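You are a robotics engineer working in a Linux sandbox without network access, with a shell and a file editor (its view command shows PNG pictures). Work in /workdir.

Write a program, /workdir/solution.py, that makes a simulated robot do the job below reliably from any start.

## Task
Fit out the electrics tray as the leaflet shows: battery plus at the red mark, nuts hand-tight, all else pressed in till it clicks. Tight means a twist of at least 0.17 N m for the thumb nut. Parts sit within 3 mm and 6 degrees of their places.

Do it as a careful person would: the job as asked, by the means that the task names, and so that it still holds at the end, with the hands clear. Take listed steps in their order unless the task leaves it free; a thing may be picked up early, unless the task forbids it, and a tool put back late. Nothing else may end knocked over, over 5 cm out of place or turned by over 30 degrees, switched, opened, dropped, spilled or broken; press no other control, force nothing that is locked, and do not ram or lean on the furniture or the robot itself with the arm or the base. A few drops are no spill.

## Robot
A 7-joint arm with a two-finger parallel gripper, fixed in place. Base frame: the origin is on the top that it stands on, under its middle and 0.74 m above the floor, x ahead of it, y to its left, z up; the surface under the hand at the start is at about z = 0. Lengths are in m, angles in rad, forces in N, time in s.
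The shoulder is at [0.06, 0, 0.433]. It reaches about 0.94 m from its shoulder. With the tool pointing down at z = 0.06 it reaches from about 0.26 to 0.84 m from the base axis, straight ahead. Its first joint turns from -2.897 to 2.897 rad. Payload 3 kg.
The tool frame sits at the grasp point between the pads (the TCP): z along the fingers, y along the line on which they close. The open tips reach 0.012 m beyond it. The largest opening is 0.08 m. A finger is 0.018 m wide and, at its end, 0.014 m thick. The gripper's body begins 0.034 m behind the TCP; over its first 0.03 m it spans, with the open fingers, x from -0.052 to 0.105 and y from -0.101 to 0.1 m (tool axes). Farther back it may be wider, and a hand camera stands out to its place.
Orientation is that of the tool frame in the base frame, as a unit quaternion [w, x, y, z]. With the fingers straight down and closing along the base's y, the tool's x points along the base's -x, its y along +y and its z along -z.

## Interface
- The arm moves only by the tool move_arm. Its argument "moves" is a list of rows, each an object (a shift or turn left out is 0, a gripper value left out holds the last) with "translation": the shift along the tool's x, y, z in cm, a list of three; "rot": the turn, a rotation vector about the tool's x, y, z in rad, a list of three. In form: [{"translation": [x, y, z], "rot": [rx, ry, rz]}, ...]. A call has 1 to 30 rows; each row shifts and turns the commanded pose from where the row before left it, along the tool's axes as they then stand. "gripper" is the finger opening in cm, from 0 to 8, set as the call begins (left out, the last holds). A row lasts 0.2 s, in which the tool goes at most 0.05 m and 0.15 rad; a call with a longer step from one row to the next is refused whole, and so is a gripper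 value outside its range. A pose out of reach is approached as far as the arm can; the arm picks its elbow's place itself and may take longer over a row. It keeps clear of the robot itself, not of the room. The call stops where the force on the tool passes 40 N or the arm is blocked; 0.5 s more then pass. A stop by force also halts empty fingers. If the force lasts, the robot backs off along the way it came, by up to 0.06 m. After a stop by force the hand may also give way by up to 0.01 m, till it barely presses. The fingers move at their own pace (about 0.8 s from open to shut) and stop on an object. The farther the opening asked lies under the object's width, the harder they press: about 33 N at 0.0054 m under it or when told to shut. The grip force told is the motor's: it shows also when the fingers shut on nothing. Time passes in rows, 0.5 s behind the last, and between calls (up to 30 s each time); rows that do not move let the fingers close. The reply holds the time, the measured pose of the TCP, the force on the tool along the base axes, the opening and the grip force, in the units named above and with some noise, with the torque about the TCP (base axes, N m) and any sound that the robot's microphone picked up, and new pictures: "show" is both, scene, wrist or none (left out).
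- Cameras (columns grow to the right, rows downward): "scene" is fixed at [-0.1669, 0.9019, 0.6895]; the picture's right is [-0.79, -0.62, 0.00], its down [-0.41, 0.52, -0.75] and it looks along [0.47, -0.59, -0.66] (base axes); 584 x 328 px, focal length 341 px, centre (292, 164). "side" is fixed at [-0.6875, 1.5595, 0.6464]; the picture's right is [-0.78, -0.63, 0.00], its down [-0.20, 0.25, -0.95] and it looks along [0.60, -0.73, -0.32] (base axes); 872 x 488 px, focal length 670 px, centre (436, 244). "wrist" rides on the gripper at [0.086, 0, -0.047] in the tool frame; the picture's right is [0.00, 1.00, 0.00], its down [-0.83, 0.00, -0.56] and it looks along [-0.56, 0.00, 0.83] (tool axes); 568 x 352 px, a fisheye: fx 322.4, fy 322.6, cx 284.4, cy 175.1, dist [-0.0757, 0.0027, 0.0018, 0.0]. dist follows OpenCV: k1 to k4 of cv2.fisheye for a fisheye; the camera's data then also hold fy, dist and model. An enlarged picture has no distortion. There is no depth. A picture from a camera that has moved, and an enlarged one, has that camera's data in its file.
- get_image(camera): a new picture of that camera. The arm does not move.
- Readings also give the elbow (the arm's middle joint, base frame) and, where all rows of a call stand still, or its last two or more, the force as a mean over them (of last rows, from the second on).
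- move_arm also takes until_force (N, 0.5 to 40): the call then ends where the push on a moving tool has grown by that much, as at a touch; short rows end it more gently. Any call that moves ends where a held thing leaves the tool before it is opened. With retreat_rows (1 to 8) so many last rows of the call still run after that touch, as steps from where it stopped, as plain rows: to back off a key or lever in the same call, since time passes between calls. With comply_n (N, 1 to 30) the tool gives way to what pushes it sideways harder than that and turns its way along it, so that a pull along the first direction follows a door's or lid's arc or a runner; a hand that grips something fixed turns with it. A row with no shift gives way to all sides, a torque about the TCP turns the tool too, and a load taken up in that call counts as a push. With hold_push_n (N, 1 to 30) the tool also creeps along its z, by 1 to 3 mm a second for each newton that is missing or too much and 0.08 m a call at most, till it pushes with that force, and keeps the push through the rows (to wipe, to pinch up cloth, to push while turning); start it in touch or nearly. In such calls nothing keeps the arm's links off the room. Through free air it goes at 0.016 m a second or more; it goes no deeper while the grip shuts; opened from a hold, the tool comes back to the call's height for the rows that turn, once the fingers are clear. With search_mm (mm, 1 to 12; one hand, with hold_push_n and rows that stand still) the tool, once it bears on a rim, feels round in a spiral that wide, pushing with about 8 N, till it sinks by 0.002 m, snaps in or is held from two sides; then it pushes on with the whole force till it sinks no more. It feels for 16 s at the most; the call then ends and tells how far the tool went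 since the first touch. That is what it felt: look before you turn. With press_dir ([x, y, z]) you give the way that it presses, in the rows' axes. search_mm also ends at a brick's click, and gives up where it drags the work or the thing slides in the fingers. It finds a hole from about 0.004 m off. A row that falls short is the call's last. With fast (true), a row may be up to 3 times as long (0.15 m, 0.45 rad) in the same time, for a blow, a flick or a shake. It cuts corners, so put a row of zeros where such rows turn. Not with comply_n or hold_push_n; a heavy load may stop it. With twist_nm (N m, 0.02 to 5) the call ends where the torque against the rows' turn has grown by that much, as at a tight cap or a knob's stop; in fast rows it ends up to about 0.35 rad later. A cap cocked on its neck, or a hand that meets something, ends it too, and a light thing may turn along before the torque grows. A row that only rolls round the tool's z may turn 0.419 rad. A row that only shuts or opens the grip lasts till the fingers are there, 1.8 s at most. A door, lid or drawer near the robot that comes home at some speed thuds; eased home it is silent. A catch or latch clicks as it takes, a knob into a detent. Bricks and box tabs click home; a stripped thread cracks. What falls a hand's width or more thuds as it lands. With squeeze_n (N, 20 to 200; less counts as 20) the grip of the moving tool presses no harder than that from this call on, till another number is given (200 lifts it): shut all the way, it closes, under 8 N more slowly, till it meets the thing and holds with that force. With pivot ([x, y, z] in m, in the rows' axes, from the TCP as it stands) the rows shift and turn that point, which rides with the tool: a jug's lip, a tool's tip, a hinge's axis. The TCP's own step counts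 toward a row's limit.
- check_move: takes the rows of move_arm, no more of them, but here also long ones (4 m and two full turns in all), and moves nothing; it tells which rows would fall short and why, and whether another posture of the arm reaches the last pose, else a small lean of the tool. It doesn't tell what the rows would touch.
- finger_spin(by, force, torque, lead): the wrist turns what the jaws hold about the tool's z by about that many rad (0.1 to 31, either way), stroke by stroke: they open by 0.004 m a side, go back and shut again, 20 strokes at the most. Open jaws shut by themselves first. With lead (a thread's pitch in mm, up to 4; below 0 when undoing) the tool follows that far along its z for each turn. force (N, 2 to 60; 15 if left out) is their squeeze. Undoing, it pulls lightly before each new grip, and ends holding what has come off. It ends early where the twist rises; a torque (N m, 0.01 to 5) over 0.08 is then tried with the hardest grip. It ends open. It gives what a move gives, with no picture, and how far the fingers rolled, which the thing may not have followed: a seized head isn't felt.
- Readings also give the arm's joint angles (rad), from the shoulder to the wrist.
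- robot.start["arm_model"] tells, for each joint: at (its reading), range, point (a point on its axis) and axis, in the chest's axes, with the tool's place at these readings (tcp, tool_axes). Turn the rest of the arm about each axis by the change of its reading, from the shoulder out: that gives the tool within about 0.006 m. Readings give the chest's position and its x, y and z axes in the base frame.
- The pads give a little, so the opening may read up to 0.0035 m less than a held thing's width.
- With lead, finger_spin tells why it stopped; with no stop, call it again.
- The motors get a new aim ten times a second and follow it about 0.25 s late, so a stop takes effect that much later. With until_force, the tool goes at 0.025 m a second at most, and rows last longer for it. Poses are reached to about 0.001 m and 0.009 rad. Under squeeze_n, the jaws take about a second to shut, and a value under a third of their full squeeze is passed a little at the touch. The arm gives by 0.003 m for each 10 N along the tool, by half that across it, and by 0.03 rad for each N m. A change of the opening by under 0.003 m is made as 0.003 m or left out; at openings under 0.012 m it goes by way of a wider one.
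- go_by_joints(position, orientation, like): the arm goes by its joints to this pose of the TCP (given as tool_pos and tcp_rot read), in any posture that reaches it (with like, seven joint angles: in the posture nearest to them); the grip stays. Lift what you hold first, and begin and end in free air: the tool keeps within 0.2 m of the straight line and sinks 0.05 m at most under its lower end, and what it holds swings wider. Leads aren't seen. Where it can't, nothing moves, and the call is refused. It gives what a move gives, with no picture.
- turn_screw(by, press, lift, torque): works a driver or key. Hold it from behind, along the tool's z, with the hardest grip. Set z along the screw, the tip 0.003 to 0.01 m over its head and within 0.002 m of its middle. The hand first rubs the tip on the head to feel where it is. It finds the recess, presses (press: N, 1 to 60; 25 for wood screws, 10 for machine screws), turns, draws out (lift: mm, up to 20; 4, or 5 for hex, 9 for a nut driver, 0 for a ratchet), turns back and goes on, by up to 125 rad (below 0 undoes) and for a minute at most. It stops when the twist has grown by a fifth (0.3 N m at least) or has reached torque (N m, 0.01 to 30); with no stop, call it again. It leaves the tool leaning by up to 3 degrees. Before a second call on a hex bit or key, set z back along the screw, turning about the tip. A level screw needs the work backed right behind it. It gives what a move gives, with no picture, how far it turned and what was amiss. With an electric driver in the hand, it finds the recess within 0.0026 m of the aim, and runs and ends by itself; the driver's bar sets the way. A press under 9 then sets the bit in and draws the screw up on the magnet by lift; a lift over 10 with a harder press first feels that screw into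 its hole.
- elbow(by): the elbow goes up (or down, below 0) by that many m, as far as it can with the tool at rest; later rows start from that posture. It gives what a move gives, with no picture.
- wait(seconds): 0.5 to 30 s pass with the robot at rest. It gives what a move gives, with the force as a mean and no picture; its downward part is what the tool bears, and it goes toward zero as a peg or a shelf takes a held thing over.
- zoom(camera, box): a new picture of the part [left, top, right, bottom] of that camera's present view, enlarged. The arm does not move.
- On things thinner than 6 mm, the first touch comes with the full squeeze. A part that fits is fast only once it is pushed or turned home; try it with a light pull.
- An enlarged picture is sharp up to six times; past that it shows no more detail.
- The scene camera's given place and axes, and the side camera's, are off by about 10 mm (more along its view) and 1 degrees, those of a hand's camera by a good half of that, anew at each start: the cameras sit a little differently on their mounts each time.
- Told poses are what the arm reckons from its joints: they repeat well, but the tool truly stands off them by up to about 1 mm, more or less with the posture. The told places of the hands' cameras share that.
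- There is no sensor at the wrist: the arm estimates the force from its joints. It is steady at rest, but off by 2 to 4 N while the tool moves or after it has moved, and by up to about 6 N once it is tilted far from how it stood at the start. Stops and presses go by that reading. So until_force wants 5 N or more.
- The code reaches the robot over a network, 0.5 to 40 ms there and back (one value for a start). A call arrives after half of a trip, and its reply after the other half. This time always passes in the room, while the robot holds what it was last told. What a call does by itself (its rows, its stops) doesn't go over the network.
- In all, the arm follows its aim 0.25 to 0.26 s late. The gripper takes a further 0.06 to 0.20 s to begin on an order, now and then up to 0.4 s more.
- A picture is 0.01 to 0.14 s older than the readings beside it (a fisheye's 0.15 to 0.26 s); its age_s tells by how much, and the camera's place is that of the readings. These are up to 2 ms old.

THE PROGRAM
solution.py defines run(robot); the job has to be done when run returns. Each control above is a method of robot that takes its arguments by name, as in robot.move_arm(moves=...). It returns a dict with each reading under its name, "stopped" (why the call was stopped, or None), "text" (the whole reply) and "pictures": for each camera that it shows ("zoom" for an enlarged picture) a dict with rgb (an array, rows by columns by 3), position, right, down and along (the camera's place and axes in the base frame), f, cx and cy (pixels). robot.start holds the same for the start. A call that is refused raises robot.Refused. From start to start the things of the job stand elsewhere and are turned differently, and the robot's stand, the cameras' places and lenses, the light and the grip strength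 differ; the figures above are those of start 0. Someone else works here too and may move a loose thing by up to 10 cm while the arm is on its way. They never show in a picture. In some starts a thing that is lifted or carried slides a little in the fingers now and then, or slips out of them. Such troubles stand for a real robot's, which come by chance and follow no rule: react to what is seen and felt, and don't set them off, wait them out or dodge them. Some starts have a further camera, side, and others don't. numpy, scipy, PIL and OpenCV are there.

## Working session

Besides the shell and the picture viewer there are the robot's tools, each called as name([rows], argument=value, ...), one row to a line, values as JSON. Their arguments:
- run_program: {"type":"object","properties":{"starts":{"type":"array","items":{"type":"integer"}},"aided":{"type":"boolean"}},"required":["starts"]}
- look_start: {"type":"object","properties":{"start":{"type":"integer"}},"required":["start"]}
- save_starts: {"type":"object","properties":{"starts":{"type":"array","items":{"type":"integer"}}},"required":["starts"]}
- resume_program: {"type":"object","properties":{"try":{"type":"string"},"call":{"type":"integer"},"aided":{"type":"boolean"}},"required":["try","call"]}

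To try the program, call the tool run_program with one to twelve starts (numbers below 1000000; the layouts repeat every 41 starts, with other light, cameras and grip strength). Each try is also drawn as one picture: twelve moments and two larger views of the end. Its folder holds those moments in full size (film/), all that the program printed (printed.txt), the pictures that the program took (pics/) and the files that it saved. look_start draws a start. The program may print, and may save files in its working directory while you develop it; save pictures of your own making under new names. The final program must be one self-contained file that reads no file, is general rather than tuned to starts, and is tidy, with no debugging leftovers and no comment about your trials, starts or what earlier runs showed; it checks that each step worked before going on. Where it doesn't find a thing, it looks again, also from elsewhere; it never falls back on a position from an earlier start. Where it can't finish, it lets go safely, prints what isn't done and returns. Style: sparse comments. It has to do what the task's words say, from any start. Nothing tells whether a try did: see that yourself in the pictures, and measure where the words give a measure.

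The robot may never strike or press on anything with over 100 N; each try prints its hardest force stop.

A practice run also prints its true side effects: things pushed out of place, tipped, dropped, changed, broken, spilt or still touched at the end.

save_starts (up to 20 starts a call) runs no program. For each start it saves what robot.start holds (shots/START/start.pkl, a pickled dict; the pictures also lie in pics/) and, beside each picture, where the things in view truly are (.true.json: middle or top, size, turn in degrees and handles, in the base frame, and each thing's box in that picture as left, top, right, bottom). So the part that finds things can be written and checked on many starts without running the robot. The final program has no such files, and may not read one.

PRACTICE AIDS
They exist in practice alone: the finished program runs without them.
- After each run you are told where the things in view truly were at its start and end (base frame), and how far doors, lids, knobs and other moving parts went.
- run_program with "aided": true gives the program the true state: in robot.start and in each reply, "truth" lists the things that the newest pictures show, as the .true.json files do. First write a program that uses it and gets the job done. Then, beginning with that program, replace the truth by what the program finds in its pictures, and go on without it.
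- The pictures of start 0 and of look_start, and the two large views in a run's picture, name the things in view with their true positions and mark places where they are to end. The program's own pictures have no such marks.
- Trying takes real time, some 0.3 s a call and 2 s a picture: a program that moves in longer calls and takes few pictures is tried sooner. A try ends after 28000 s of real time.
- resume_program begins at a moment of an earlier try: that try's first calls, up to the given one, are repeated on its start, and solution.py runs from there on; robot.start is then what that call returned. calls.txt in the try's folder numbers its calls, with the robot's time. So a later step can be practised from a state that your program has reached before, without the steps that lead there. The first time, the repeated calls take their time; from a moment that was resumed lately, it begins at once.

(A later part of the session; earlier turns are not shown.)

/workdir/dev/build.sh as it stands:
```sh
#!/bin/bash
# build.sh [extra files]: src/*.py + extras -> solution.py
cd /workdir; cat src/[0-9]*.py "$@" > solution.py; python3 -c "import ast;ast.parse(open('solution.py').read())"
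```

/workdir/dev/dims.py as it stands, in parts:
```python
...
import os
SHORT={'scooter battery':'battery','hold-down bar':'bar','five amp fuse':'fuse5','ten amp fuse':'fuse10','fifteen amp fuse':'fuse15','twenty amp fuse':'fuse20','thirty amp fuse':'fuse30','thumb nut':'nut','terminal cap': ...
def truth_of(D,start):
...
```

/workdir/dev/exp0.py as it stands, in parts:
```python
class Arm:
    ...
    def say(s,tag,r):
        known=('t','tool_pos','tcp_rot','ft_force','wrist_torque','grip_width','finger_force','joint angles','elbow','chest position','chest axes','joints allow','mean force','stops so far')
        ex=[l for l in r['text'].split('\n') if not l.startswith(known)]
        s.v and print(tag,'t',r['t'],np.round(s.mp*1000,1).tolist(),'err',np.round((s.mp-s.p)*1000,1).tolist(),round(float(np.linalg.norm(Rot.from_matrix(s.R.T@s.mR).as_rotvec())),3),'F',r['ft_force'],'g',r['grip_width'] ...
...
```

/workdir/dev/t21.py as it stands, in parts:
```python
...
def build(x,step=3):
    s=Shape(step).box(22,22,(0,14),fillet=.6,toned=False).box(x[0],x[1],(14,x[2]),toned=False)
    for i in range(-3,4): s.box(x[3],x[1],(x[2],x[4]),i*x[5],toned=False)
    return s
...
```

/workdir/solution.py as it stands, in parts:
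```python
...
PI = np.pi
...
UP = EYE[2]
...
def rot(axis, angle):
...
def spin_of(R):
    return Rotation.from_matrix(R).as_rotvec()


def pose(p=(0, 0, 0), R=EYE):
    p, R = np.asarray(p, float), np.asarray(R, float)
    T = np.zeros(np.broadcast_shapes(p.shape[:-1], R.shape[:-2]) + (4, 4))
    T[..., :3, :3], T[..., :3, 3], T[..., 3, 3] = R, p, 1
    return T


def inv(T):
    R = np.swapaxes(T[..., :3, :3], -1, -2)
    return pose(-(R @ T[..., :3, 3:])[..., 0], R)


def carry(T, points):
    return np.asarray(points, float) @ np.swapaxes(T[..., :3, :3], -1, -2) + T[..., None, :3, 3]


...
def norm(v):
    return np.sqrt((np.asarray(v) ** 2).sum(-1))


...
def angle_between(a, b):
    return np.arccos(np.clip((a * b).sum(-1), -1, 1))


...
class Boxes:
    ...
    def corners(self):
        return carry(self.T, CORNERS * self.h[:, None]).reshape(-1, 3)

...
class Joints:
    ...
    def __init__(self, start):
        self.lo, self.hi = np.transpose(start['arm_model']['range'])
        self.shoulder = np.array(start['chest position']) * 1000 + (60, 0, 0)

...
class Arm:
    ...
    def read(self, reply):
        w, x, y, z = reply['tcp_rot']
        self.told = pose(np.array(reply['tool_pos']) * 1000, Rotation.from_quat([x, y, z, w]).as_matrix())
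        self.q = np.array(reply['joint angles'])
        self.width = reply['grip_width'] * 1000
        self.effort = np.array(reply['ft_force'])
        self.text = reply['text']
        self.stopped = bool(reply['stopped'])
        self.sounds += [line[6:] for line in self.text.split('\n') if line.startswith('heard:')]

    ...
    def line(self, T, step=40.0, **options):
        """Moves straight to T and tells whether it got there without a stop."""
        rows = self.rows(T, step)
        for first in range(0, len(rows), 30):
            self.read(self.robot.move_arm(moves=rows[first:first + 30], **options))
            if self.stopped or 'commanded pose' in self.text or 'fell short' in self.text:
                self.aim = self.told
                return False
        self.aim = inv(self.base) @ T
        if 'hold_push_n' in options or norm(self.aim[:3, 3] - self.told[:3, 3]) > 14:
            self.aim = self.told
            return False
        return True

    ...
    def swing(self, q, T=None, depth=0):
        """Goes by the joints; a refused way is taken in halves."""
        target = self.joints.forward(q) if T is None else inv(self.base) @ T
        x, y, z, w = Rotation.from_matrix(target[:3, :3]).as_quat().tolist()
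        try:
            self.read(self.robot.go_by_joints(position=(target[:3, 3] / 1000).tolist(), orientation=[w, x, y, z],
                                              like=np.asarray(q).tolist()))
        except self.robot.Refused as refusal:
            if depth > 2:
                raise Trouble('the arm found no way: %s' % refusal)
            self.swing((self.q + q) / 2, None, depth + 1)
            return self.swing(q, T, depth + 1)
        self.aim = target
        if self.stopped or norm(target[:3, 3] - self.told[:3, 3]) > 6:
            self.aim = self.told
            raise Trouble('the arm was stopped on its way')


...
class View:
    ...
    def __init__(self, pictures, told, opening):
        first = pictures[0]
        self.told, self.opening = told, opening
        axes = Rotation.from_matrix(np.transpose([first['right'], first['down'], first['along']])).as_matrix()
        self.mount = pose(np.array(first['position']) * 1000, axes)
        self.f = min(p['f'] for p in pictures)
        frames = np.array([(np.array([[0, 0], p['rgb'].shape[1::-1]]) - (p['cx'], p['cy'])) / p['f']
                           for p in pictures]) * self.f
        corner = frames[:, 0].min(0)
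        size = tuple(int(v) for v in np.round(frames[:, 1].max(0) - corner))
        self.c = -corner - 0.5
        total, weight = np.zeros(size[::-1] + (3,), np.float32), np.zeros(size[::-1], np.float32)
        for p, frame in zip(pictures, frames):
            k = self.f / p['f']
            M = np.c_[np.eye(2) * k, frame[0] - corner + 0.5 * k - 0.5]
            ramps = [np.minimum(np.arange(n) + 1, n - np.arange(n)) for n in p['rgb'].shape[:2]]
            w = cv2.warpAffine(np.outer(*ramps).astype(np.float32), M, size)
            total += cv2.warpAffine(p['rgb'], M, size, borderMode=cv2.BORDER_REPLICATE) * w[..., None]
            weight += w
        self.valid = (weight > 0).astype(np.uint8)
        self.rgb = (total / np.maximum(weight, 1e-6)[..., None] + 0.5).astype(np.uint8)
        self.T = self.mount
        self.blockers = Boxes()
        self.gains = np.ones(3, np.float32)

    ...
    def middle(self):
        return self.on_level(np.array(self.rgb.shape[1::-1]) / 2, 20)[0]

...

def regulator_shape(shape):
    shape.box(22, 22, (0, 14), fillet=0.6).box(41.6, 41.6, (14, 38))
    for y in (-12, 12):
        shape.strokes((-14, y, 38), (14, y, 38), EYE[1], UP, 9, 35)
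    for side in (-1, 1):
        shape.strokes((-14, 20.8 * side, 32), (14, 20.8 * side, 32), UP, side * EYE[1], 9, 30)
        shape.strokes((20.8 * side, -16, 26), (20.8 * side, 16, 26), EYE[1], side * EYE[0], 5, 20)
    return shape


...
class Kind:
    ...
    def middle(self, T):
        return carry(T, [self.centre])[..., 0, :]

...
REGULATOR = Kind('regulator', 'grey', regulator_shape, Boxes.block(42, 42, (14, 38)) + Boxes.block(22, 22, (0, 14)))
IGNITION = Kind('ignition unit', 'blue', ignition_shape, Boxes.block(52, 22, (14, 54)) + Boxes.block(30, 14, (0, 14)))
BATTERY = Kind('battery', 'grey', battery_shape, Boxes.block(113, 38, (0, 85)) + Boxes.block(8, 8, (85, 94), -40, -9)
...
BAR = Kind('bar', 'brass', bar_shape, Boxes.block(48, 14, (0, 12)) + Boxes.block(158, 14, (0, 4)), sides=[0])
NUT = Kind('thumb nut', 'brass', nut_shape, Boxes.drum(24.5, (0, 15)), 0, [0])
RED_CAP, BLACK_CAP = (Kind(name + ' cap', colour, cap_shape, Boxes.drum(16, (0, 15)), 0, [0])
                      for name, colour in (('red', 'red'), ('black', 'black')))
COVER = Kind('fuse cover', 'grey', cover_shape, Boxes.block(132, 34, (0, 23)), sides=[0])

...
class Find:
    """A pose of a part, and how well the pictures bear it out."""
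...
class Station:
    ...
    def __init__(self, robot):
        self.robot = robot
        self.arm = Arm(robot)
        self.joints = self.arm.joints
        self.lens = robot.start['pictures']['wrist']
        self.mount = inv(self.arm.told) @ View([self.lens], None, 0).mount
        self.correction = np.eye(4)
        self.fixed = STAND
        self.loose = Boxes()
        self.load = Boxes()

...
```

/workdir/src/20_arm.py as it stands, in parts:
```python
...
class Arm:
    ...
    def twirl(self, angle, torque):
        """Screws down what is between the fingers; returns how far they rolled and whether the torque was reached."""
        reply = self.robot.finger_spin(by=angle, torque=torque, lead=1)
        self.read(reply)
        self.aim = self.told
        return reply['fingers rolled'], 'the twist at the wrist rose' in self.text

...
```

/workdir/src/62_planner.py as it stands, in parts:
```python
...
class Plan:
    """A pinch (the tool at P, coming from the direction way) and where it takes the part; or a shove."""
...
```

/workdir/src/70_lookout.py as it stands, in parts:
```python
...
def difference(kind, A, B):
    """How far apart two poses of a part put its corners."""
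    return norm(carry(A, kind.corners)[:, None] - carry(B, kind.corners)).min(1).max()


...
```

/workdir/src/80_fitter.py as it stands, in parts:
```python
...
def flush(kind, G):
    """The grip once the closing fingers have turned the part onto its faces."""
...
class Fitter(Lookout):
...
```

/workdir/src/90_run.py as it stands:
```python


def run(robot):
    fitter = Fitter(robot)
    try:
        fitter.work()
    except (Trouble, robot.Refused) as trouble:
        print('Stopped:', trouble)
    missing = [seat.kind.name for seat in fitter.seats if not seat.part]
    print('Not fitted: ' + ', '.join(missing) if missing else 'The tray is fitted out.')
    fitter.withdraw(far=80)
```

```bash
cd /workdir; cat > dev/spy.py <<'E'

import pickle, time, traceback, sys as _sys
_run = run
def run(robot):
    LOG=open('log.txt','w'); S={'t':0,'n':0,'truth':[],'depth':0,'F':None,'views':[],'t0':time.time(),'cpu':time.process_time()}
    np.set_printoptions(precision=1,suppress=True,linewidth=200)
    def log(*a):
        LOG.write('%4d %4.0f %s%s\n'%(S['n'],S['t'],' '*S['depth'],' '.join(str(x) for x in a))); LOG.flush()
    known=('t:','tool_pos','tcp_rot','ft_force','wrist_torque','grip_width','finger_force','joint angles','elbow','chest position','chest axes','joints allow','mean force','stops so far')
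    class R:
        Refused=robot.Refused; start=robot.start
        def __getattr__(s,k):
            f=getattr(robot,k)
            def g(**kw):
                S['n']+=1
                try: r=f(**kw)
                except robot.Refused as e: log('!refused',k,str(e)[:150]); raise
                S['t']=r.get('t',S['t'])
                if r.get('truth'): S['truth']=r['truth']
                if k in('move_arm','go_by_joints','finger_spin'):
                    ex=[l[:130] for l in r['text'].split('\n') if l and not l.startswith(known)]
                    F=S['F']
                    if ex and F: log('.',k[:4],(F.arm.base@np.r_[np.array(r['tool_pos'])*1000,1])[:3],'F',np.array(r['ft_force']),'w%.1f'%(r['grip_width']*1000),[e.replace('the force on the tool changed by as much as was asked','UF').split('; the')[0] for e in ex])
                return r
            return g
    SHORT={'scooter battery':'battery','hold-down bar':'bar','five amp fuse':'5 A fuse','ten amp fuse':'10 A fuse','fifteen amp fuse':'15 A fuse','twenty amp fuse':'20 A fuse','thirty amp fuse':'30 A fuse','thumb nut':'thumb nut','terminal cap':'cap','square relay':'relay','ignition unit':'ignition unit','finned regulator':'regulator','round flasher':'flasher','fuse cover':'fuse cover'}
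    def mid(kind,T): return carry(T,[(kind.corners.min(0)+kind.corners.max(0))/2])[0]
    def tru(kind,T):
        F=S['F']; ts=[t for t in S['truth'] if SHORT.get(t['name'])==kind.name.replace('red ','').replace('black ','')]
        if not ts or T is None: return ''
        B=getattr(F,'true_base',None)
        if B is None:
            b=inv(F.nominal); a=np.round(np.arctan2(b[1,0],b[0,0])/(PI/4))*PI/4
            c=min([(285,280),(235,380),(470,68),(285,380),(285,180),(400,-4),(380,-235),(380,-285),(435,103)],key=lambda c:norm(b[:2,3]-c))
            B=F.true_base=inv(pose((*c,0),rot(2,a)))
        m=mid(kind,T); cs=[carry(B,[np.array(t['centre'])*1000])[0] for t in ts]; i=int(np.argmin(norm(np.array(cs)-m)))
        return 'ERR%s tilt %d/%d'%(m-cs[i],np.degrees(angle_between(T[:3,2],UP)),ts[i]['tilt'])
    def show(x):
        if isinstance(x,Part): return '<%s %s>'%(x.kind.name,None if x.T is None else mid(x.kind,x.T))
        if isinstance(x,Seat): return '[%s %d]'%(x.kind.name,x.T[0,3])
        if isinstance(x,Find): return 'Find(%s z%s %.2f %s) %s'%(mid(x.kind,x.T),x.T[:3,2].round(2).tolist(),x.share,'R' if x.resting else 'free',tru(x.kind,x.T))
        if isinstance(x,Plan):
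            if x.cost==np.inf and not hasattr(x,'end'): return 'Plan(none)'
            d=x.__dict__; return 'Plan(%.1f %s)'%(x.cost,' '.join([d['part'].kind.name if 'part' in d else '','P='+show(d['P']) if 'P' in d else '','push%s'%d['push'] if d.get('push') is not None else ('seat^%.0f'%(d['end'][2,3]-d['seat'].T[2,3]) if d.get('seat') else 'floor'),'w%.0f'%d['width'] if 'width' in d else '','' if d.get('flush',True) else 'SKEW']))
        if isinstance(x,np.ndarray) and x.shape==(4,4): return '%s/y%d,t%d'%(x[:3,3],np.degrees(np.arctan2(x[1,1],x[0,1]))-90,np.degrees(np.arccos(np.clip(-x[2,2],-1,1)))*np.sign(x[2,0]+1e-9))
        if isinstance(x,(float,np.floating)): return '%.2f'%x
        if isinstance(x,(tuple,)): return '('+','.join(show(y) for y in x)+')'
        if isinstance(x,(list,View,Boxes)): return '_'
        return str(x)
    def wrap(cls,name,before=True):
        f=getattr(cls,name)
        def g(self,*a,**k):
            args=' '.join(show(x) for x in a); t0=time.process_time()
            if before: log(name,args)
            S['depth']+=1
            try: r=f(self,*a,**k)
            except Exception as e: S['depth']-=1; log('!'+name,type(e).__name__,e); raise
            S['depth']-=1; dt=time.process_time()-t0
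            if not before or r is not None: log(('=' if before else name+' '+args+' ='),show(r),'(%.0fs cpu)'%dt if dt>3 and not before else '')
            return r
        setattr(cls,name,g)
    for n in 'pick insert set_down press screw push inspect hunt search finish recover release'.split(): wrap(Fitter,n)
    for n in 'next_step descend locate ending free_spot opening'.split(): wrap(Fitter,n,False)
    def world(F): return [(p.kind.name,p.T,bool(p.seat),p.sure) for p in F.parts]
    _look=Fitter.look; _hand=Fitter.in_hand; _sighted=Fitter.sighted; _seek=Fitter.seek; _zoom=Fitter.zoom; _refit=Fitter.refit
    def zoom(self,boxes):
        v=_zoom(self,boxes); v.id=len(S['views']); S['views'].append([v,None]); S['views'][-1][1]=dict(n=S['n'],world=world(self),tool=self.arm.T,truth=S['truth'],q=self.arm.q)
        if v.id>14:
            old=S['views'][v.id-14]; old[0]=pack(old[0])
        return v
    def pack(v):
        if isinstance(v,dict): return v
        d=dict(v.__dict__); d['rgb']=cv2.imencode('.jpg',v.rgb,[1,95,cv2.IMWRITE_JPEG_SAMPLING_FACTOR,cv2.IMWRITE_JPEG_SAMPLING_FACTOR_444])[1]; d['valid']=cv2.imencode('.png',v.valid)[1]; d['blockers']=(v.blockers.T,v.blockers.h); return d
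    def look(self,*a,**k):
        v=_look(self,*a,**k); d=self.arm.base@inv(self.nominal); m=v.middle()
        S['views'][v.id][1].update(tool=self.arm.T,held=self.held and (self.held.kind.name,self.held.G))
        log('view',v.id,v.rgb.shape[:2],'drift',carry(d,[m])[0]-m,'tool',show(self.arm.T)); return v
    def in_hand(self,view,part,G,loose=False):
        G2,share=_hand(self,view,part,G,loose); k=part.kind; D=inv(G2)@G
        S['views'][view.id][1]['G2']=G2
        log('in_hand %.2f'%share,'shift',k.middle(inv(G2))-k.middle(inv(G)),'turn',np.degrees(spin_of(D[:3,:3])),'w%.1f'%self.arm.width,tru(k,self.arm.T@inv(G2))); return G2,share
    def sighted(self,part):
        T=part.T; S['last']=None; r=_sighted(self,part); f=S['last']
        if f: S['views'][-1][1]['find']=(part.kind.name,f.T)
        log('sighted',r,show(f),'moved %.1f'%difference(part.kind,f.T,T) if f else ''); return r
    def refit(self,*a,**k):
        S['last']=_refit(self,*a,**k); return S['last']
    def seek(self,part,views,region):
        t0=time.process_time(); S['note']=None; _seek(self,part,views,region); log('seek',part.kind.name,show(S['note']).split('ERR')[0],'%.0fs'%(time.process_time()-t0))
    _note=Fitter.note
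    def note(self,part,find,sure): S['note']=find; _note(self,part,find,sure)
    Fitter.look=look; Fitter.in_hand=in_hand; Fitter.sighted=sighted; Fitter.seek=seek; Fitter.zoom=zoom; Fitter.refit=refit; Fitter.note=note
    _init=Fitter.__init__
    def init(self,r): _init(self,r); S['F']=self
    Fitter.__init__=init
    _adv=Fitter.advance
    def advance(self,seat):
        st={k:v for k,v in self.__dict__.items() if k in('mount','correction','gains','nominal','lens')}
        st.update(world=world(self),n=S['n'],base=self.arm.base,start={k:robot.start[k] for k in('arm_model','chest position') if k in robot.start},held=self.held and (self.parts.index(self.held),self.held.G),seats=[s.part and self.parts.index(s.part) for s in self.seats])
        S.setdefault('states',[]).append(st)
        if time.time()-S['t0']>globals().get('LIMIT',4000): raise KeyboardInterrupt
        return _adv(self,seat)
    Fitter.advance=advance
    if 'HOOK' in globals(): HOOK(S,log)
    try: _run(R())
    except BaseException: log(traceback.format_exc()); print(traceback.format_exc()[-600:])
    finally:
        print('robot %.0f s, real %.0f s, cpu %.0f s, calls %d'%(S['t'],time.time()-S['t0'],time.process_time()-S['cpu'],S['n']))
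        pickle.dump(dict(views=[(pack(v),m) for v,m in S['views']],states=S.get('states',[])),open('spy.pkl','wb'))
E
dev/build.sh dev/spy.py; python3 -m pyflakes solution.py 2>&1 | head
```

```text
python3.13: No module named pyflakes
```

run_program(starts=[17,13,15,19], aided=true)

```text
start 17: the program ran to its end; ended at 596 s after 417 calls; force stops 1, the hardest at 40 N; side effects: el fuse is still touched; picture: runs/034_start17/film.png
truly, at the start (base frame, m): scooter battery middle [0.645, -0.345, 0.056], turned 180.0 degrees; hold-down bar middle [0.645, -0.275, 0.022], turned 180.0 degrees; five amp fuse middle [0.098, -0.434, 0.003], turned 175.0 degrees; ten amp fuse middle [0.025, -0.238, 0.012], turned 174.0 degrees; fifteen amp fuse middle [0.01, -0.333, 0.003], turned -43.0 degrees; ten amp fuse middle [0.139, -0.347, 0.012], turned 158.0 degrees; twenty amp fuse middle [0.169, -0.225, 0.018], turned 180.0 degrees; thirty amp fuse middle [0.076, -0.225, 0.018], turned 180.0 degrees; thumb nut middle [0.733, -0.179, 0.017], turned 7.0 degrees; thumb nut middle [0.621, -0.187, 0.017], turned 88.0 degrees; terminal cap middle [0.794, -0.181, 0.008], turned 12.0 degrees; terminal cap middle [0.563, -0.143, 0.017], turned -94.0 degrees; square relay middle [0.191, -0.417, 0.012], turned -107.0 degrees; square relay middle [0.125, -0.285, 0.028], turned 180.0 degrees; ignition unit middle [0.393, -0.433, 0.012], turned -131.0 degrees; finned regulator middle [0.08, -0.35, 0.028], turned 180.0 degrees
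truly, at the end (base frame, m): scooter battery middle [0.645, -0.345, 0.056], turned -180.0 degrees; hold-down bar middle [0.645, -0.275, 0.022], turned -180.0 degrees; five amp fuse middle [0.098, -0.434, 0.003], turned 175.0 degrees; ten amp fuse middle [0.025, -0.238, 0.012], turned 174.0 degrees; fifteen amp fuse middle [0.01, -0.333, 0.003], turned -43.0 degrees; ten amp fuse middle [0.426, -0.187, 0.056], turned 0.0 degrees; twenty amp fuse middle [0.423, -0.188, 0.038], turned -116.0 degrees; thirty amp fuse middle [0.388, -0.187, 0.034], turned -2.0 degrees; thumb nut middle [0.733, -0.179, 0.017], turned 7.0 degrees; thumb nut middle [0.621, -0.187, 0.017], turned 88.0 degrees; terminal cap middle [0.794, -0.181, 0.008], turned 12.0 degrees; terminal cap middle [0.563, -0.143, 0.017], turned -93.0 degrees; square relay middle [0.191, -0.417, 0.012], turned -107.0 degrees; square relay middle [0.125, -0.285, 0.028], turned -180.0 degrees; ignition unit middle [0.393, -0.433, 0.012], turned -131.0 degrees; finned regulator middle [0.08, -0.35, 0.028], turned -180.0 degrees
Setback: the arm was stopped on its way
Setback: the fingers missed the 20 A fuse
Setback: the fingers missed the 20 A fuse
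Setback: there is no way to take hold of the 20 A fuse
Setback: there is no way to take hold of the 20 A fuse
minal
                    ~~~~~~~~~~~^^^^^^^^^^^^^^^^^^^^^^^^^^^^^^^^^^^^^^^^^^^^^^^
  File "solution.py", line 1335, in relate
    patch = Patch(view, view.middle(), 600, 'bright', blockers=blockers)
  File "solution.py", line 590, in __init__
    rgb = cv2.GaussianBlur(cv2.resize(rgb, None, fx=scale, fy=scale, interpolation=cv2.INTER_AREA), (0, 0), 0.7)
                           ~~~~~~~~~~^^^^^^^^^^^^^^^^^^^^^^^^^^^^^^^^^^^^^^^^^^^^^^^^^^^^^^^^^^^^^
cv2.error: OpenCV(4.12.0) /io/opencv/modules/imgproc/src/resize.cpp:4211: error: (-215:Assertion failed) inv_scale_x > 0 in function 'resize'


robot 596 s, real 1177 s, cpu 76 s, calls 417

start 13: the program ran to its end; ended at 794 s after 540 calls; force stops 0; side effects: el fuse is still touched; picture: runs/034_start13/film.png
truly, at the start (base frame, m): scooter battery middle [0.735, 0.177, 0.056], turned -135.0 degrees; hold-down bar middle [0.686, 0.226, 0.022], turned -135.0 degrees; five amp fuse middle [0.297, -0.125, 0.012], turned 172.0 degrees; ten amp fuse middle [0.336, -0.053, 0.018], turned -135.0 degrees; fifteen amp fuse middle [0.22, -0.196, 0.01], turned -135.0 degrees; ten amp fuse middle [0.248, -0.141, 0.018], turned 46.0 degrees; twenty amp fuse middle [0.248, -0.213, 0.012], turned -109.0 degrees; thirty amp fuse middle [0.384, -0.285, 0.003], turned 68.0 degrees; thumb nut middle [0.68, 0.325, 0.017], turned -55.0 degrees; thumb nut middle [0.576, 0.231, 0.017], turned 2.0 degrees; terminal cap middle [0.619, 0.334, 0.017], turned -78.0 degrees; terminal cap middle [0.782, 0.249, 0.017], turned -8.0 degrees; square relay middle [0.554, -0.031, 0.021], turned -62.0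 degrees; square relay middle [0.325, -0.149, 0.028], turned -135.0 degrees; ignition unit middle [0.407, -0.159, 0.036], turned -135.0 degrees; finned regulator middle [0.279, -0.31, 0.021], turned -49.0 degrees
truly, at the end (base frame, m): scooter battery middle [0.736, 0.177, 0.056], turned -135.0 degrees; hold-down bar middle [0.686, 0.226, 0.022], turned -135.0 degrees; five amp fuse middle [0.297, -0.125, 0.012], turned 172.0 degrees; ten amp fuse middle [0.47, 0.135, 0.034], turned 44.0 degrees; fifteen amp fuse middle [0.485, 0.149, 0.034], turned 45.0 degrees; ten amp fuse middle [0.449, 0.231, 0.003], turned -157.0 degrees; twenty amp fuse middle [0.454, 0.117, 0.152], turned -155.0 degrees; thirty amp fuse middle [0.442, 0.107, 0.034], turned 47.0 degrees; thumb nut middle [0.68, 0.325, 0.017], turned -55.0 degrees; thumb nut middle [0.576, 0.231, 0.017], turned 2.0 degrees; terminal cap middle [0.619, 0.334, 0.017], turned -78.0 degrees; terminal cap middle [0.782, 0.249, 0.017], turned -8.0 degrees; square relay middle [0.554, -0.031, 0.021], turned -62.0 degrees; square relay middle [0.325, -0.149, 0.028], turned -135.0 degrees; ignition unit middle [0.407, -0.159, 0.036], turned -135.0 degrees; finned regulator middle [0.279, -0.31, 0.021], turned -49.0 degrees
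Setback: no clear way to a place
Setback: no clear way to a place
Setback: no clear way to a place
Setback: no clear way to a place
Setback: no clear way to a place
Setback: no clear way to a place
Setback: no clear way to a place
Setback: no clear way to a place
Setback: no clear way to a place
Setback: no clear way to a place
Setback: no clear way to a place
Setback: no clear way to a place
Setback: no clear way to a place
Setback: no clear way to a place
Setback: no clear way to a place
Setback: no clear way to a place
Setback: no clear way to a place
Setback: no clear way to a place
Setback: no clear way to a place
Setback: no clear way to a place
Setback: no clear way to a place
Setback: no clear way to a place
Setback: no clear way to a place
Setback: no clear way to a place
Setback: no clear way to a place
Setback: no clear way to a place
Setback: no clear way to a place
Setback: no clear way to a place
Setback: no clear way to a place
Setback: no clear way to a place
Stopped: a step could not be finished
Not fitted: 20 A fuse, 10 A fuse, 5 A fuse, fuse cover, relay, relay, flasher, regulator, ignition unit, battery, bar, thumb nut, thumb nut, red cap, black cap
robot 794 s, real 1726 s, cpu 100 s, calls 540

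start 15: the program ran to its end; ended at 317 s after 215 calls; force stops 0; side effects: el fuse is still touched; picture: runs/034_start15/film.png
truly, at the start (base frame, m): scooter battery middle [0.735, 0.177, 0.056], turned -135.0 degrees; hold-down bar middle [0.754, 0.299, 0.016], turned 46.0 degrees; five amp fuse middle [0.405, -0.28, 0.003], turned 152.0 degrees; ten amp fuse middle [0.308, 0.065, 0.007], turned 135.0 degrees; fifteen amp fuse middle [0.226, -0.163, 0.018], turned -135.0 degrees; ten amp fuse middle [0.294, -0.268, 0.011], turned -135.0 degrees; twenty amp fuse middle [0.314, -0.075, 0.018], turned -135.0 degrees; thirty amp fuse middle [0.221, -0.198, 0.009], turned -135.0 degrees; thumb nut middle [0.648, 0.303, 0.017], turned 16.0 degrees; thumb nut middle [0.619, 0.237, 0.017], turned -135.0 degrees; terminal cap middle [0.66, 0.381, 0.017], turned 105.0 degrees; terminal cap middle [0.566, 0.281, 0.017], turned -123.0 degrees; square relay middle [0.371, -0.103, 0.028], turned -135.0 degrees; square relay middle [0.293, -0.121, 0.028], turned 135.0 degrees; ignition unit middle [0.505, -0.088, 0.036], turned 41.0 degrees; finned regulator middle [0.362, -0.205, 0.028], turned 173.0 degrees
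truly, at the end (base frame, m): scooter battery middle [0.735, 0.177, 0.056], turned -135.0 degrees; hold-down bar middle [0.754, 0.299, 0.016], turned 46.0 degrees; ten amp fuse middle [0.468, 0.135, 0.057], turned 45.0 degrees; fifteen amp fuse middle [0.226, -0.163, 0.018], turned -135.0 degrees; ten amp fuse middle [0.294, -0.268, 0.011], turned -135.0 degrees; twenty amp fuse middle [0.456, 0.121, 0.034], turned -136.0 degrees; thumb nut middle [0.648, 0.303, 0.017], turned 16.0 degrees; thumb nut middle [0.619, 0.237, 0.017], turned -135.0 degrees; terminal cap middle [0.66, 0.381, 0.017], turned 105.0 degrees; terminal cap middle [0.566, 0.281, 0.017], turned -123.0 degrees; square relay middle [0.371, -0.103, 0.028], turned -135.0 degrees; square relay middle [0.293, -0.121, 0.028], turned 135.0 degrees; ignition unit middle [0.505, -0.088, 0.036], turned 41.0 degrees; finned regulator middle [0.362, -0.205, 0.028], turned 173.0 degrees; round flasher middle [0.279, -0.194, 0.03], turned -135.0 degrees; fuse cover middle [0.239, -0.062, 0.021], turned -135.0 degrees
minal
                    ~~~~~~~~~~~^^^^^^^^^^^^^^^^^^^^^^^^^^^^^^^^^^^^^^^^^^^^^^^
  File "solution.py", line 1335, in relate
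    patch = Patch(view, view.middle(), 600, 'bright', blockers=blockers)
  File "solution.py", line 590, in __init__
    rgb = cv2.GaussianBlur(cv2.resize(rgb, None, fx=scale, fy=scale, interpolation=cv2.INTER_AREA), (0, 0), 0.7)
                           ~~~~~~~~~~^^^^^^^^^^^^^^^^^^^^^^^^^^^^^^^^^^^^^^^^^^^^^^^^^^^^^^^^^^^^^
cv2.error: OpenCV(4.12.0) /io/opencv/modules/imgproc/src/resize.cpp:4211: error: (-215:Assertion failed) inv_scale_x > 0 in function 'resize'


robot 317 s, real 745 s, cpu 73 s, calls 215

start 19: the program ran to its end; ended at 614 s after 394 calls; force stops 0; side effects: el fuse is still touched; picture: runs/034_start19/film.png
truly, at the start (base frame, m): scooter battery middle [0.665, 0.106, 0.056], turned -135.0 degrees; hold-down bar middle [0.615, 0.155, 0.022], turned -135.0 degrees; five amp fuse middle [0.22, 0.015, 0.003], turned 121.0 degrees; ten amp fuse middle [0.265, -0.124, 0.018], turned -135.0 degrees; fifteen amp fuse middle [0.156, -0.233, 0.018], turned -135.0 degrees; ten amp fuse middle [0.347, -0.338, 0.003], turned 104.0 degrees; twenty amp fuse middle [0.243, -0.146, 0.018], turned -135.0 degrees; thirty amp fuse middle [0.228, -0.241, 0.012], turned 54.0 degrees; thumb nut middle [0.608, 0.226, 0.017], turned -135.0 degrees; thumb nut middle [0.535, 0.129, 0.017], turned 149.0 degrees; terminal cap middle [0.614, 0.354, 0.008], turned -23.0 degrees; terminal cap middle [0.704, 0.184, 0.017], turned 15.0 degrees; square relay middle [0.3, -0.173, 0.028], turned -135.0 degrees; square relay middle [0.276, -0.381, 0.012], turned -60.0 degrees; ignition unit middle [0.336, -0.23, 0.036], turned -135.0 degrees; finned regulator middle [0.269, -0.297, 0.028], turned -135.0 degrees
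truly, at the end (base frame, m): scooter battery middle [0.665, 0.106, 0.056], turned -135.0 degrees; hold-down bar middle [0.615, 0.156, 0.022], turned -135.0 degrees; ten amp fuse middle [0.4, 0.064, 0.034], turned 45.0 degrees; fifteen amp fuse middle [0.413, 0.079, 0.034], turned -136.0 degrees; ten amp fuse middle [0.427, 0.093, 0.055], turned 45.0 degrees; twenty amp fuse middle [0.385, 0.05, 0.034], turned -135.0 degrees; thumb nut middle [0.608, 0.226, 0.017], turned -135.0 degrees; thumb nut middle [0.535, 0.129, 0.017], turned 149.0 degrees; terminal cap middle [0.614, 0.354, 0.008], turned -23.0 degrees; terminal cap middle [0.704, 0.184, 0.017], turned 15.0 degrees; square relay middle [0.3, -0.173, 0.028], turned -135.0 degrees; square relay middle [0.276, -0.381, 0.012], turned -60.0 degrees; ignition unit middle [0.336, -0.23, 0.036], turned -135.0 degrees; finned regulator middle [0.269, -0.297, 0.028], turned -135.0 degrees; round flasher middle [0.208, -0.265, 0.03], turned -135.0 degrees; fuse cover middle [0.168, -0.133, 0.021], turned -135.0 degrees
minal
                    ~~~~~~~~~~~^^^^^^^^^^^^^^^^^^^^^^^^^^^^^^^^^^^^^^^^^^^^^^^
  File "solution.py", line 1335, in relate
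    patch = Patch(view, view.middle(), 600, 'bright', blockers=blockers)
  File "solution.py", line 590, in __init__
    rgb = cv2.GaussianBlur(cv2.resize(rgb, None, fx=scale, fy=scale, interpolation=cv2.INTER_AREA), (0, 0), 0.7)
                           ~~~~~~~~~~^^^^^^^^^^^^^^^^^^^^^^^^^^^^^^^^^^^^^^^^^^^^^^^^^^^^^^^^^^^^^
cv2.error: OpenCV(4.12.0) /io/opencv/modules/imgproc/src/resize.cpp:4211: error: (-215:Assertion failed) inv_scale_x > 0 in function 'resize'


robot 614 s, real 1212 s, cpu 85 s, calls 394
```

```bash
cd /workdir; cut -c1-190 runs/034_start17/log.txt | head -130; ps aux | grep sim.py | head
```

```text
  58   60 seek battery Find([-265.1  109.8   55.8] z[0.0, -0.0, 1.0] 0.83 R)  8s
  58   60 seek fuse cover Find([255.1 -72.1  19.7] z[0.0, 0.0, 1.0] 0.87 R)  1s
  58   60 seek ignition unit Find([-13.  197.4  11.4] z[0.76, -0.65, -0.0] 0.85 R)  1s
  58   60 seek flasher Find([470.9  39.7  14.3] z[0.1, 1.0, -0.0] 0.75 R)  3s
  58   60 seek regulator Find([300.  115.   27.8] z[-0.0, 0.0, 1.0] 0.87 R)  8s
  58   60 seek relay Find([188.7 182.1  12. ] z[0.95, -0.3, 0.0] 0.85 R)  3s
  58   60 seek relay Find([254.5  49.3  27.1] z[0.04, 0.04, 1.0] 0.84 free)  2s
  58   60 seek bar Find([-265.1   40.    21.6] z[0.0, -0.0, 1.0] 0.92 R)  2s
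  58   60 seek thumb nut Find([-241.3  -47.9   16.4] z[0.0, 0.0, 1.0] 0.83 R)  1s
  58   60 seek thumb nut Find([-352.8  -55.9   16.4] z[-0.0, 0.0, 1.0] 0.72 R)  2s
  58   60 seek red cap Find([-413.8  -53.9    8.1] z[0.0, -0.0, 1.0] 0.89 R)  0s
  58   60 seek black cap Find([-183.2  -91.9   16.5] z[0.0, 0.0, 1.0] 0.78 R)  2s
  58   60 seek 30 A fuse Find([303.9 -10.   18.3] z[-0.0, -0.0, 1.0] 0.91 R)  1s
  58   60 seek 15 A fuse Find([370.2  98.2   2.7] z[0.14, -0.99, -0.0] 0.90 R)  1s
  58   60 seek 10 A fuse Find([354.8   2.5  11.5] z[0.99, -0.15, -0.0] 0.97 R)  1s
  58   60 seek 10 A fuse Find([241.4 112.   11.4] z[-0.96, 0.26, -0.0] 0.94 R)  1s
  58   60 seek 20 A fuse Find([210.5 -10.1  18.2] z[0.08, 0.01, 1.0] 0.82 free)  1s
  58   60 seek 5 A fuse Find([282.1 198.6   2.7] z[-1.0, 0.08, 0.0] 0.94 R)  1s
  58   60 next_step <30 A fuse [303.9 -10.   18.3]> [30 A fuse -8] = Plan(1.3 30 A fuse P=[303.9 -10.   35.5]/y-89,t0 seat^0 w5 ) 
  58   60 pick Plan(1.3 30 A fuse P=[303.9 -10.   35.5]/y-89,t0 seat^0 w5 )
  58   60  opening [303.9 -10.   35.5]/y-89,t0 5.00 [0. 0. 1.] _ = 17.00 
  62   97  view 12 (568, 568) drift [ 0.9  0.8 -0.4] tool [304.7  -9.2  75.3]/y-89,t0
  62   97  sighted True Find([304.   -9.1  18.5] z[0.0, -0.0, 1.0] 0.85 R) ERR[-0.   0.9  0.5] tilt 0/0 moved 1.0
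  65  101  descend [304.   -9.1  35.8]/y-89,t0 [0. 0. 1.] = 0.00 
  68  105 = True 
  68  105 insert [ -8. -48.  25.]/y-180,t180 [30 A fuse -8]
  69  105  !refused go_by_joints it found no way there; nothing moved
  74  116  view 13 (568, 568) drift [-0.1  0.1 -0.5] tool [ -8.9 -49.1  73.7]/y-269,t0
  74  116  in_hand 0.63 shift [-0.1 -0.7 -0.1] turn [ 0.2  1.2 -0.1] w3.9 ERR[-1.2 -0.6  0.7] tilt 1/2
  77  120   . move [ -9.2 -49.6  61.9] F [ 0.  -0.3  0.1] w3.9 ['stopped in row 6: UF']
  78  121   . move [ -9.4 -49.8  61.4] F [0.5 2.6 0.2] w3.9 ['stopped in row 2: UF']
  78  121  descend [ -8.7 -48.9  51.5]/y89,t-1 = 9.92 
  78  121  search [ -8.7 -48.9  51.5]/y89,t-1 [30 A fuse -8]
  79  128   . move [ -8.9 -51.   55.3] F [-0.7 -1.3  1.5] w3.9 ['the tool went since the first touch: [-0.0001, 0.0015, -0.0052]', 'stopped in row 1: it sank and bears again, or is held from
  80  129  release [ -8.4 -49.5  28.8]/y-180,t180
  80  129   opening [ -9.  -51.   55.3]/y89,t-2 6 [0. 0. 1.] _ = 18 
  82  132 = True 
  84  133 view 14 (568, 568) drift [ 0.  -0.  -0.4] tool [ -8.6 -51.7  92.8]/y89,t-2
  84  133 sighted False Find([ -8.6 -50.1  39.5] z[-0.1, -0.23, 0.97] 0.91 free) ERR[ 0.4  0.9 -1.5] tilt 14/17 moved 4.8
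  84  133 inspect <30 A fuse [ -8.4 -49.5  38.3]>
  87  135  view 15 (568, 568) drift [ 0.   0.1 -0.2] tool [ -8.7 -39.6 136.3]/y89,t-5
  90  141  view 16 (568, 568) drift [ 0.   0.4 -0.5] tool [-16.9 -53.7 135.6]/y-150,t-5
  90  141  locate <30 A fuse [ -8.4 -49.5  38.3]> _ 14 0.85 = Find([ -8.7 -50.6  40.1] z[-0.1, -0.29, 0.95] 0.91 free) ERR[ 0.3  0.4 -0.9] tilt 17/17 
  90  141 finish <30 A fuse [ -8.7 -50.6  40.1]> [30 A fuse -8]
  90  141  press <30 A fuse [ -8.7 -50.6  40.1]> [30 A fuse -8]
  94  149   . move [-12.4 -43.7  61.7] F [-0.1  0.3  7.2] w0.0 ['stopped in row 18: UF']
  95  153   . move [-11.5 -45.1  55. ] F [-0.5 -0.2  4.3] w0.0 ['heard: snap', 'stopped in row 17: UF']
  96  155  = True 
  98  156  view 17 (568, 568) drift [ 0.2  0.5 -0.4] tool [-10.3 -46.7  91.9]/y-150,t0
  98  156  sighted True Find([ -7.  -47.5  34.4] z[0.0, -0.0, 1.0] 0.93 R) ERR[1.  0.5 0.4] tilt 0/1 moved 1.7
  98  156 inspect <20 A fuse [210.5 -10.1  18.2]>
 102  161  view 18 (568, 568) drift [ 0.9  0.7 -0.6] tool [202.8 -15.1 116.1]/y-150,t-5
 105  169  view 19 (568, 568) drift [ 0.1 -0.1 -0.5] tool [209.9  -1.  116.2]/y89,t-5
 105  169  locate <20 A fuse [210.5 -10.1  18.2]> _ 14 0.85 = Find([210.5 -10.3  18.4] z[0.08, 0.02, 1.0] 0.87 free) ERR[-0.5 -0.3  0.4] tilt 4/0 
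 105  169 next_step <20 A fuse [210.5 -10.3  18.4]> [20 A fuse -28] = Plan(1.5 20 A fuse P=[204.8 -10.   36.2]/y-179,t0 seat^0 w19 ) 
 105  169 pick Plan(1.5 20 A fuse P=[204.8 -10.   36.2]/y-179,t0 seat^0 w19 )
 105  169  opening [204.8 -10.   36.2]/y-179,t0 19.00 [0. 0. 1.] _ = 31.00 
 109  174  view 20 (568, 568) drift [ 0.4  0.  -0.3] tool [205.2 -10.2  77. ]/y-179,t-1
 109  174  sighted True Find([211.3 -10.1  19.5] z[0.11, -0.0, 0.99] 0.88 free) ERR[ 0.3 -0.1  1.5] tilt 6/0 moved 1.7
 113  179  descend [206.2 -10.2  37.4]/y-179,t-1 [0. 0. 1.] = 0.00 
 116  183 = True 
 116  183 insert [-28. -48.  25.]/y0,t180 [20 A fuse -28]
 119  189  . go_b [-132.6   17.5  230.8] F [-0.1 -0.3 -0.1] w0.0 ['heard: thud', 'stopped: the held thing left the tool']
 119  189 !insert Trouble the arm was stopped on its way
 119  189 recover 
 119  189 hunt <20 A fuse None>
 123  191  view 21 (568, 1044) drift [ 0.   0.3 -0.2] tool [-65.   26.9 231.9]/y-174,t-5
 129  196  view 22 (907, 1107) drift [-0.4  0.5  0.3] tool [-168.6   74.1  232.7]/y-54,t-5
 129  196  seek 20 A fuse Find([-133.7   18.    27.4] z[0.04, 1.0, 0.0] 0.93 R)  0s
 129  196 next_step <20 A fuse [-133.7   18.    27.4]> [20 A fuse -28] = Plan(7.0 20 A fuse P=[-136.6   18.1   39.9]/y-182,t20 floor w19 ) 
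 129  196 pick Plan(7.0 20 A fuse P=[-136.6   18.1   39.9]/y-182,t20 floor w19 )
 129  196  opening [-136.6   18.1   39.9]/y-182,t20 19.00 [0. 0. 1.] _ = 31.00 
 133  203  view 23 (568, 568) drift [ 0.3  0.  -0.1] tool [-136.2   17.8   80.3]/y-181,t19
 133  203  sighted True Find([-133.5   17.4   27.7] z[0.03, 1.0, 0.0] 0.89 R) ERR[ 0.5 -0.6 -0.3] tilt 89/90 moved 0.8
 137  208  descend [-136.4   17.5   40.3]/y-181,t20 [0. 0. 1.] = 0.00 
 140  212 = True 
 140  212 set_down [13.   0.   2.5]/y0,t90 [20 A fuse -28]
 140  212  free_spot <20 A fuse None> [13.   0.   2.5]/y0,t90 [12.9 -3.3  9.5]/y-87,t89 19.00 [-135.9   17.8   74.2] [20 A fuse -28] = [-100.  -153.     2.5]/y-89,t90 
 144  217  view 24 (568, 568) drift [-0.  0.  0.] tool [-104.  -143.2   35.4]/y-180,t19
 144  217  in_hand 0.78 shift [ 0.6  0.1 -0.1] turn [-0.1  0.8  0.1] w17.5 ERR[ 0.9 -0.3  0.9] tilt 90/90
 147  221   . move [-104.  -143.3   15.7] F [-0.4  0.   0.9] w17.5 ['stopped in row 7: UF']
 148  222   . move [-104.1 -143.3   15.7] F [-0.2 -0.5  0. ] w17.5 ['stopped in row 4: UF']
 148  222  descend [-103.7 -143.4   15.1]/y-179,t19 = 0.68 
 149  223  release [-100.5 -152.8    2.5]/y-89,t90
 149  223   opening [-104.1 -143.3   15.7]/y-179,t18 19.04 [0. 0. 1.] _ = 28.04 
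 151  225 next_step <20 A fuse [-100.5 -143.3    2.5]> [20 A fuse -28] = Plan(6.8 20 A fuse P=[-100.5 -139.8   12.7]/y-89,t0 floor w19 ) 
 151  225 pick Plan(6.8 20 A fuse P=[-100.5 -139.8   12.7]/y-89,t0 floor w19 )
 151  225  opening [-100.5 -139.8   12.7]/y-89,t0 19.00 [0. 0. 1.] _ = 31.00 
 156  232  view 25 (568, 568) drift [-0.4  0.5  0. ] tool [-101.  -139.4   52.8]/y-90,t0
 156  232  sighted True Find([-101.  -142.5    2.7] z[0.0, 1.0, -0.0] 0.88 R) ERR[ 0.   0.5 -0.3] tilt 90/90 moved 1.0
 160  237  descend [-101.  -139.    12.9]/y-90,t0 [0. 0. 1.] = 0.00 
 163  240 = True 
 163  240 set_down [13.   0.   2.5]/y0,t90 [20 A fuse -28]
 163  240  free_spot <20 A fuse None> [13.   0.   2.5]/y0,t90 [ 9.9 -0.  12.8]/y0,t89 19.00 [-101.3 -139.3   46.2] [20 A fuse -28] = [-149.2 -189.2    2.5]/y-134,t90 
 166  244  view 26 (568, 568) drift [-0.  0.  0.] tool [-139.7 -180.3   32.4]/y-134,t0
 166  244  in_hand 0.73 shift [0.  0.1 0.1] turn [-0.  0. -0.] w17.9 ERR[-1.   0.3  0.3] tilt 90/90
 169  248   . move [-140.4 -180.4   12.8] F [ 0.4 -0.5  0.3] w17.9 ['stopped in row 6: UF']
 170  250   . move [-140.6 -180.3   12.8] F [0.6 0.1 0.5] w17.9 ['stopped in row 3: UF']
 170  250  descend [-140.2 -180.1   12.6]/y-135,t0 = 0.29 
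 171  250  release [-149.7 -189.4    2.5]/y-134,t90
 171  250   opening [-140.6 -180.3   12.8]/y-135,t0 19.00 [0. 0. 1.] _ = 31.00 
 173  253 next_step <20 A fuse [-143.  -182.7    2.5]> [20 A fuse -28] = Plan(6.1 20 A fuse P=[-136.8 -176.5   15.7]/y45,t40 seat^6 w19 ) 
 173  253 pick Plan(6.1 20 A fuse P=[-136.8 -176.5   15.7]/y45,t40 seat^6 w19 )
 173  253  opening [-136.8 -176.5   15.7]/y45,t40 19.00 [0. 0. 1.] _ = 31.00 
 178  259  view 27 (568, 568) drift [-0.  0.  0.] tool [-137.  -176.2   56.2]/y45,t40
 178  259  sighted True Find([-141.5 -182.5    2.5] z[0.71, 0.7, -0.0] 0.95 R) ERR[ 0.5 -0.5 -0.5] tilt 90/90 moved 1.7
 181  263  descend [-135.2 -176.4   15.7]/y44,t40 [0. 0. 1.] = 0.00 
 184  267 = True 
 184  267 insert [-28. -48.  31.]/y-180,t168 [20 A fuse -28]
 188  275  view 28 (568, 568) drift [-0.   0.1 -0.1] tool [-37.4 -47.9  67.4]/y0,t-38
 188  275  in_hand 0.79 shift [-0.1  0.1  2.1] turn [-0.   0.8  0. ] w17.5 ERR[ 0.3  0.3 -0.4] tilt 12/11
 191  278   . move [-38.9 -48.2  56.5] F [-0.1  0.  -0.3] w17.5 ['stopped in row 5: UF']
 192  280   . move [-39.1 -48.4  54.1] F [-0.2 -1.2  0. ] w17.5 ['stopped in row 4: UF']
 192  280  descend [-39.  -48.1  53. ]/y0,t-39 = 1.18 
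 192  280  release [-28.  -48.   26.5]/y-180,t179
 192  280   opening [-39.1 -48.4  54.1]/y0,t-39 19.00 [0. 0. 1.] _ = 31.00 
 194  282 = True 
 196  283 view 29 (568, 568) drift [-0.1 -0.1 -0.7] tool [-38.3 -48.3  91.3]/y0,t-39
 196  283 sighted True Find([-29.1 -49.3  36.7] z[0.15, -0.01, 0.99] 0.59 free) ERR[ 6.9 21.7  8.7] tilt 8/90 moved 3.9
 196  283 finish <20 A fuse [-29.1 -49.3  36.7]> [20 A fuse -28]
 196  283  press <20 A fuse [-29.1 -49.3  36.7]> [20 A fuse -28]
 202  294  = False 
 204  295  view 30 (568, 568) drift [-0.5  0.5 -0.4] tool [-28.1 -47.3  83.5]/y-14,t0
 204  295  sighted False Find([-26.4 -47.8  34.7] z[0.0, -0.0, 1.0] 0.39 R) ERR[ 9.6 23.2  6.7] tilt 0/90 moved 3.0
 204  295  inspect <20 A fuse [-28.  -48.   34.5]>
 208  301   view 31 (568, 568) drift [-0.4  0.3 -0.2] tool [-18.7 -50.2 132.9]/y-14,t-5
 211  306   view 32 (568, 568) drift [-0.   0.3 -0.4] tool [-34.2 -55.3 132.1]/y-135,t-5
 211  306   locate <20 A fuse [-28.  -48.   34.5]> _ 14 0.85 = Find([-27.4 -47.3  34.2] z[0.0, -0.0, 1.0] 0.48 R) ERR[ 8.6 23.7  6.2] tilt 0/90 
 214  312   view 33 (568, 568) drift [ 0.3  0.1 -0.6] tool [-30.2 -39.3 131.9]/y-255,t-6
 214  312   locate <20 A fuse [-28.  -48.   34.5]> _ 14 0.85 = Find([-32.9 -61.5  26.3] z[0.97, -0.22, -0.03] 0.60 free) ERR[ 3.1  9.5 -1.7] tilt 91/90 
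agent     5723  0.0  0.0   4320  2684 ?        S    03:12   0:00 grep sim.py
```

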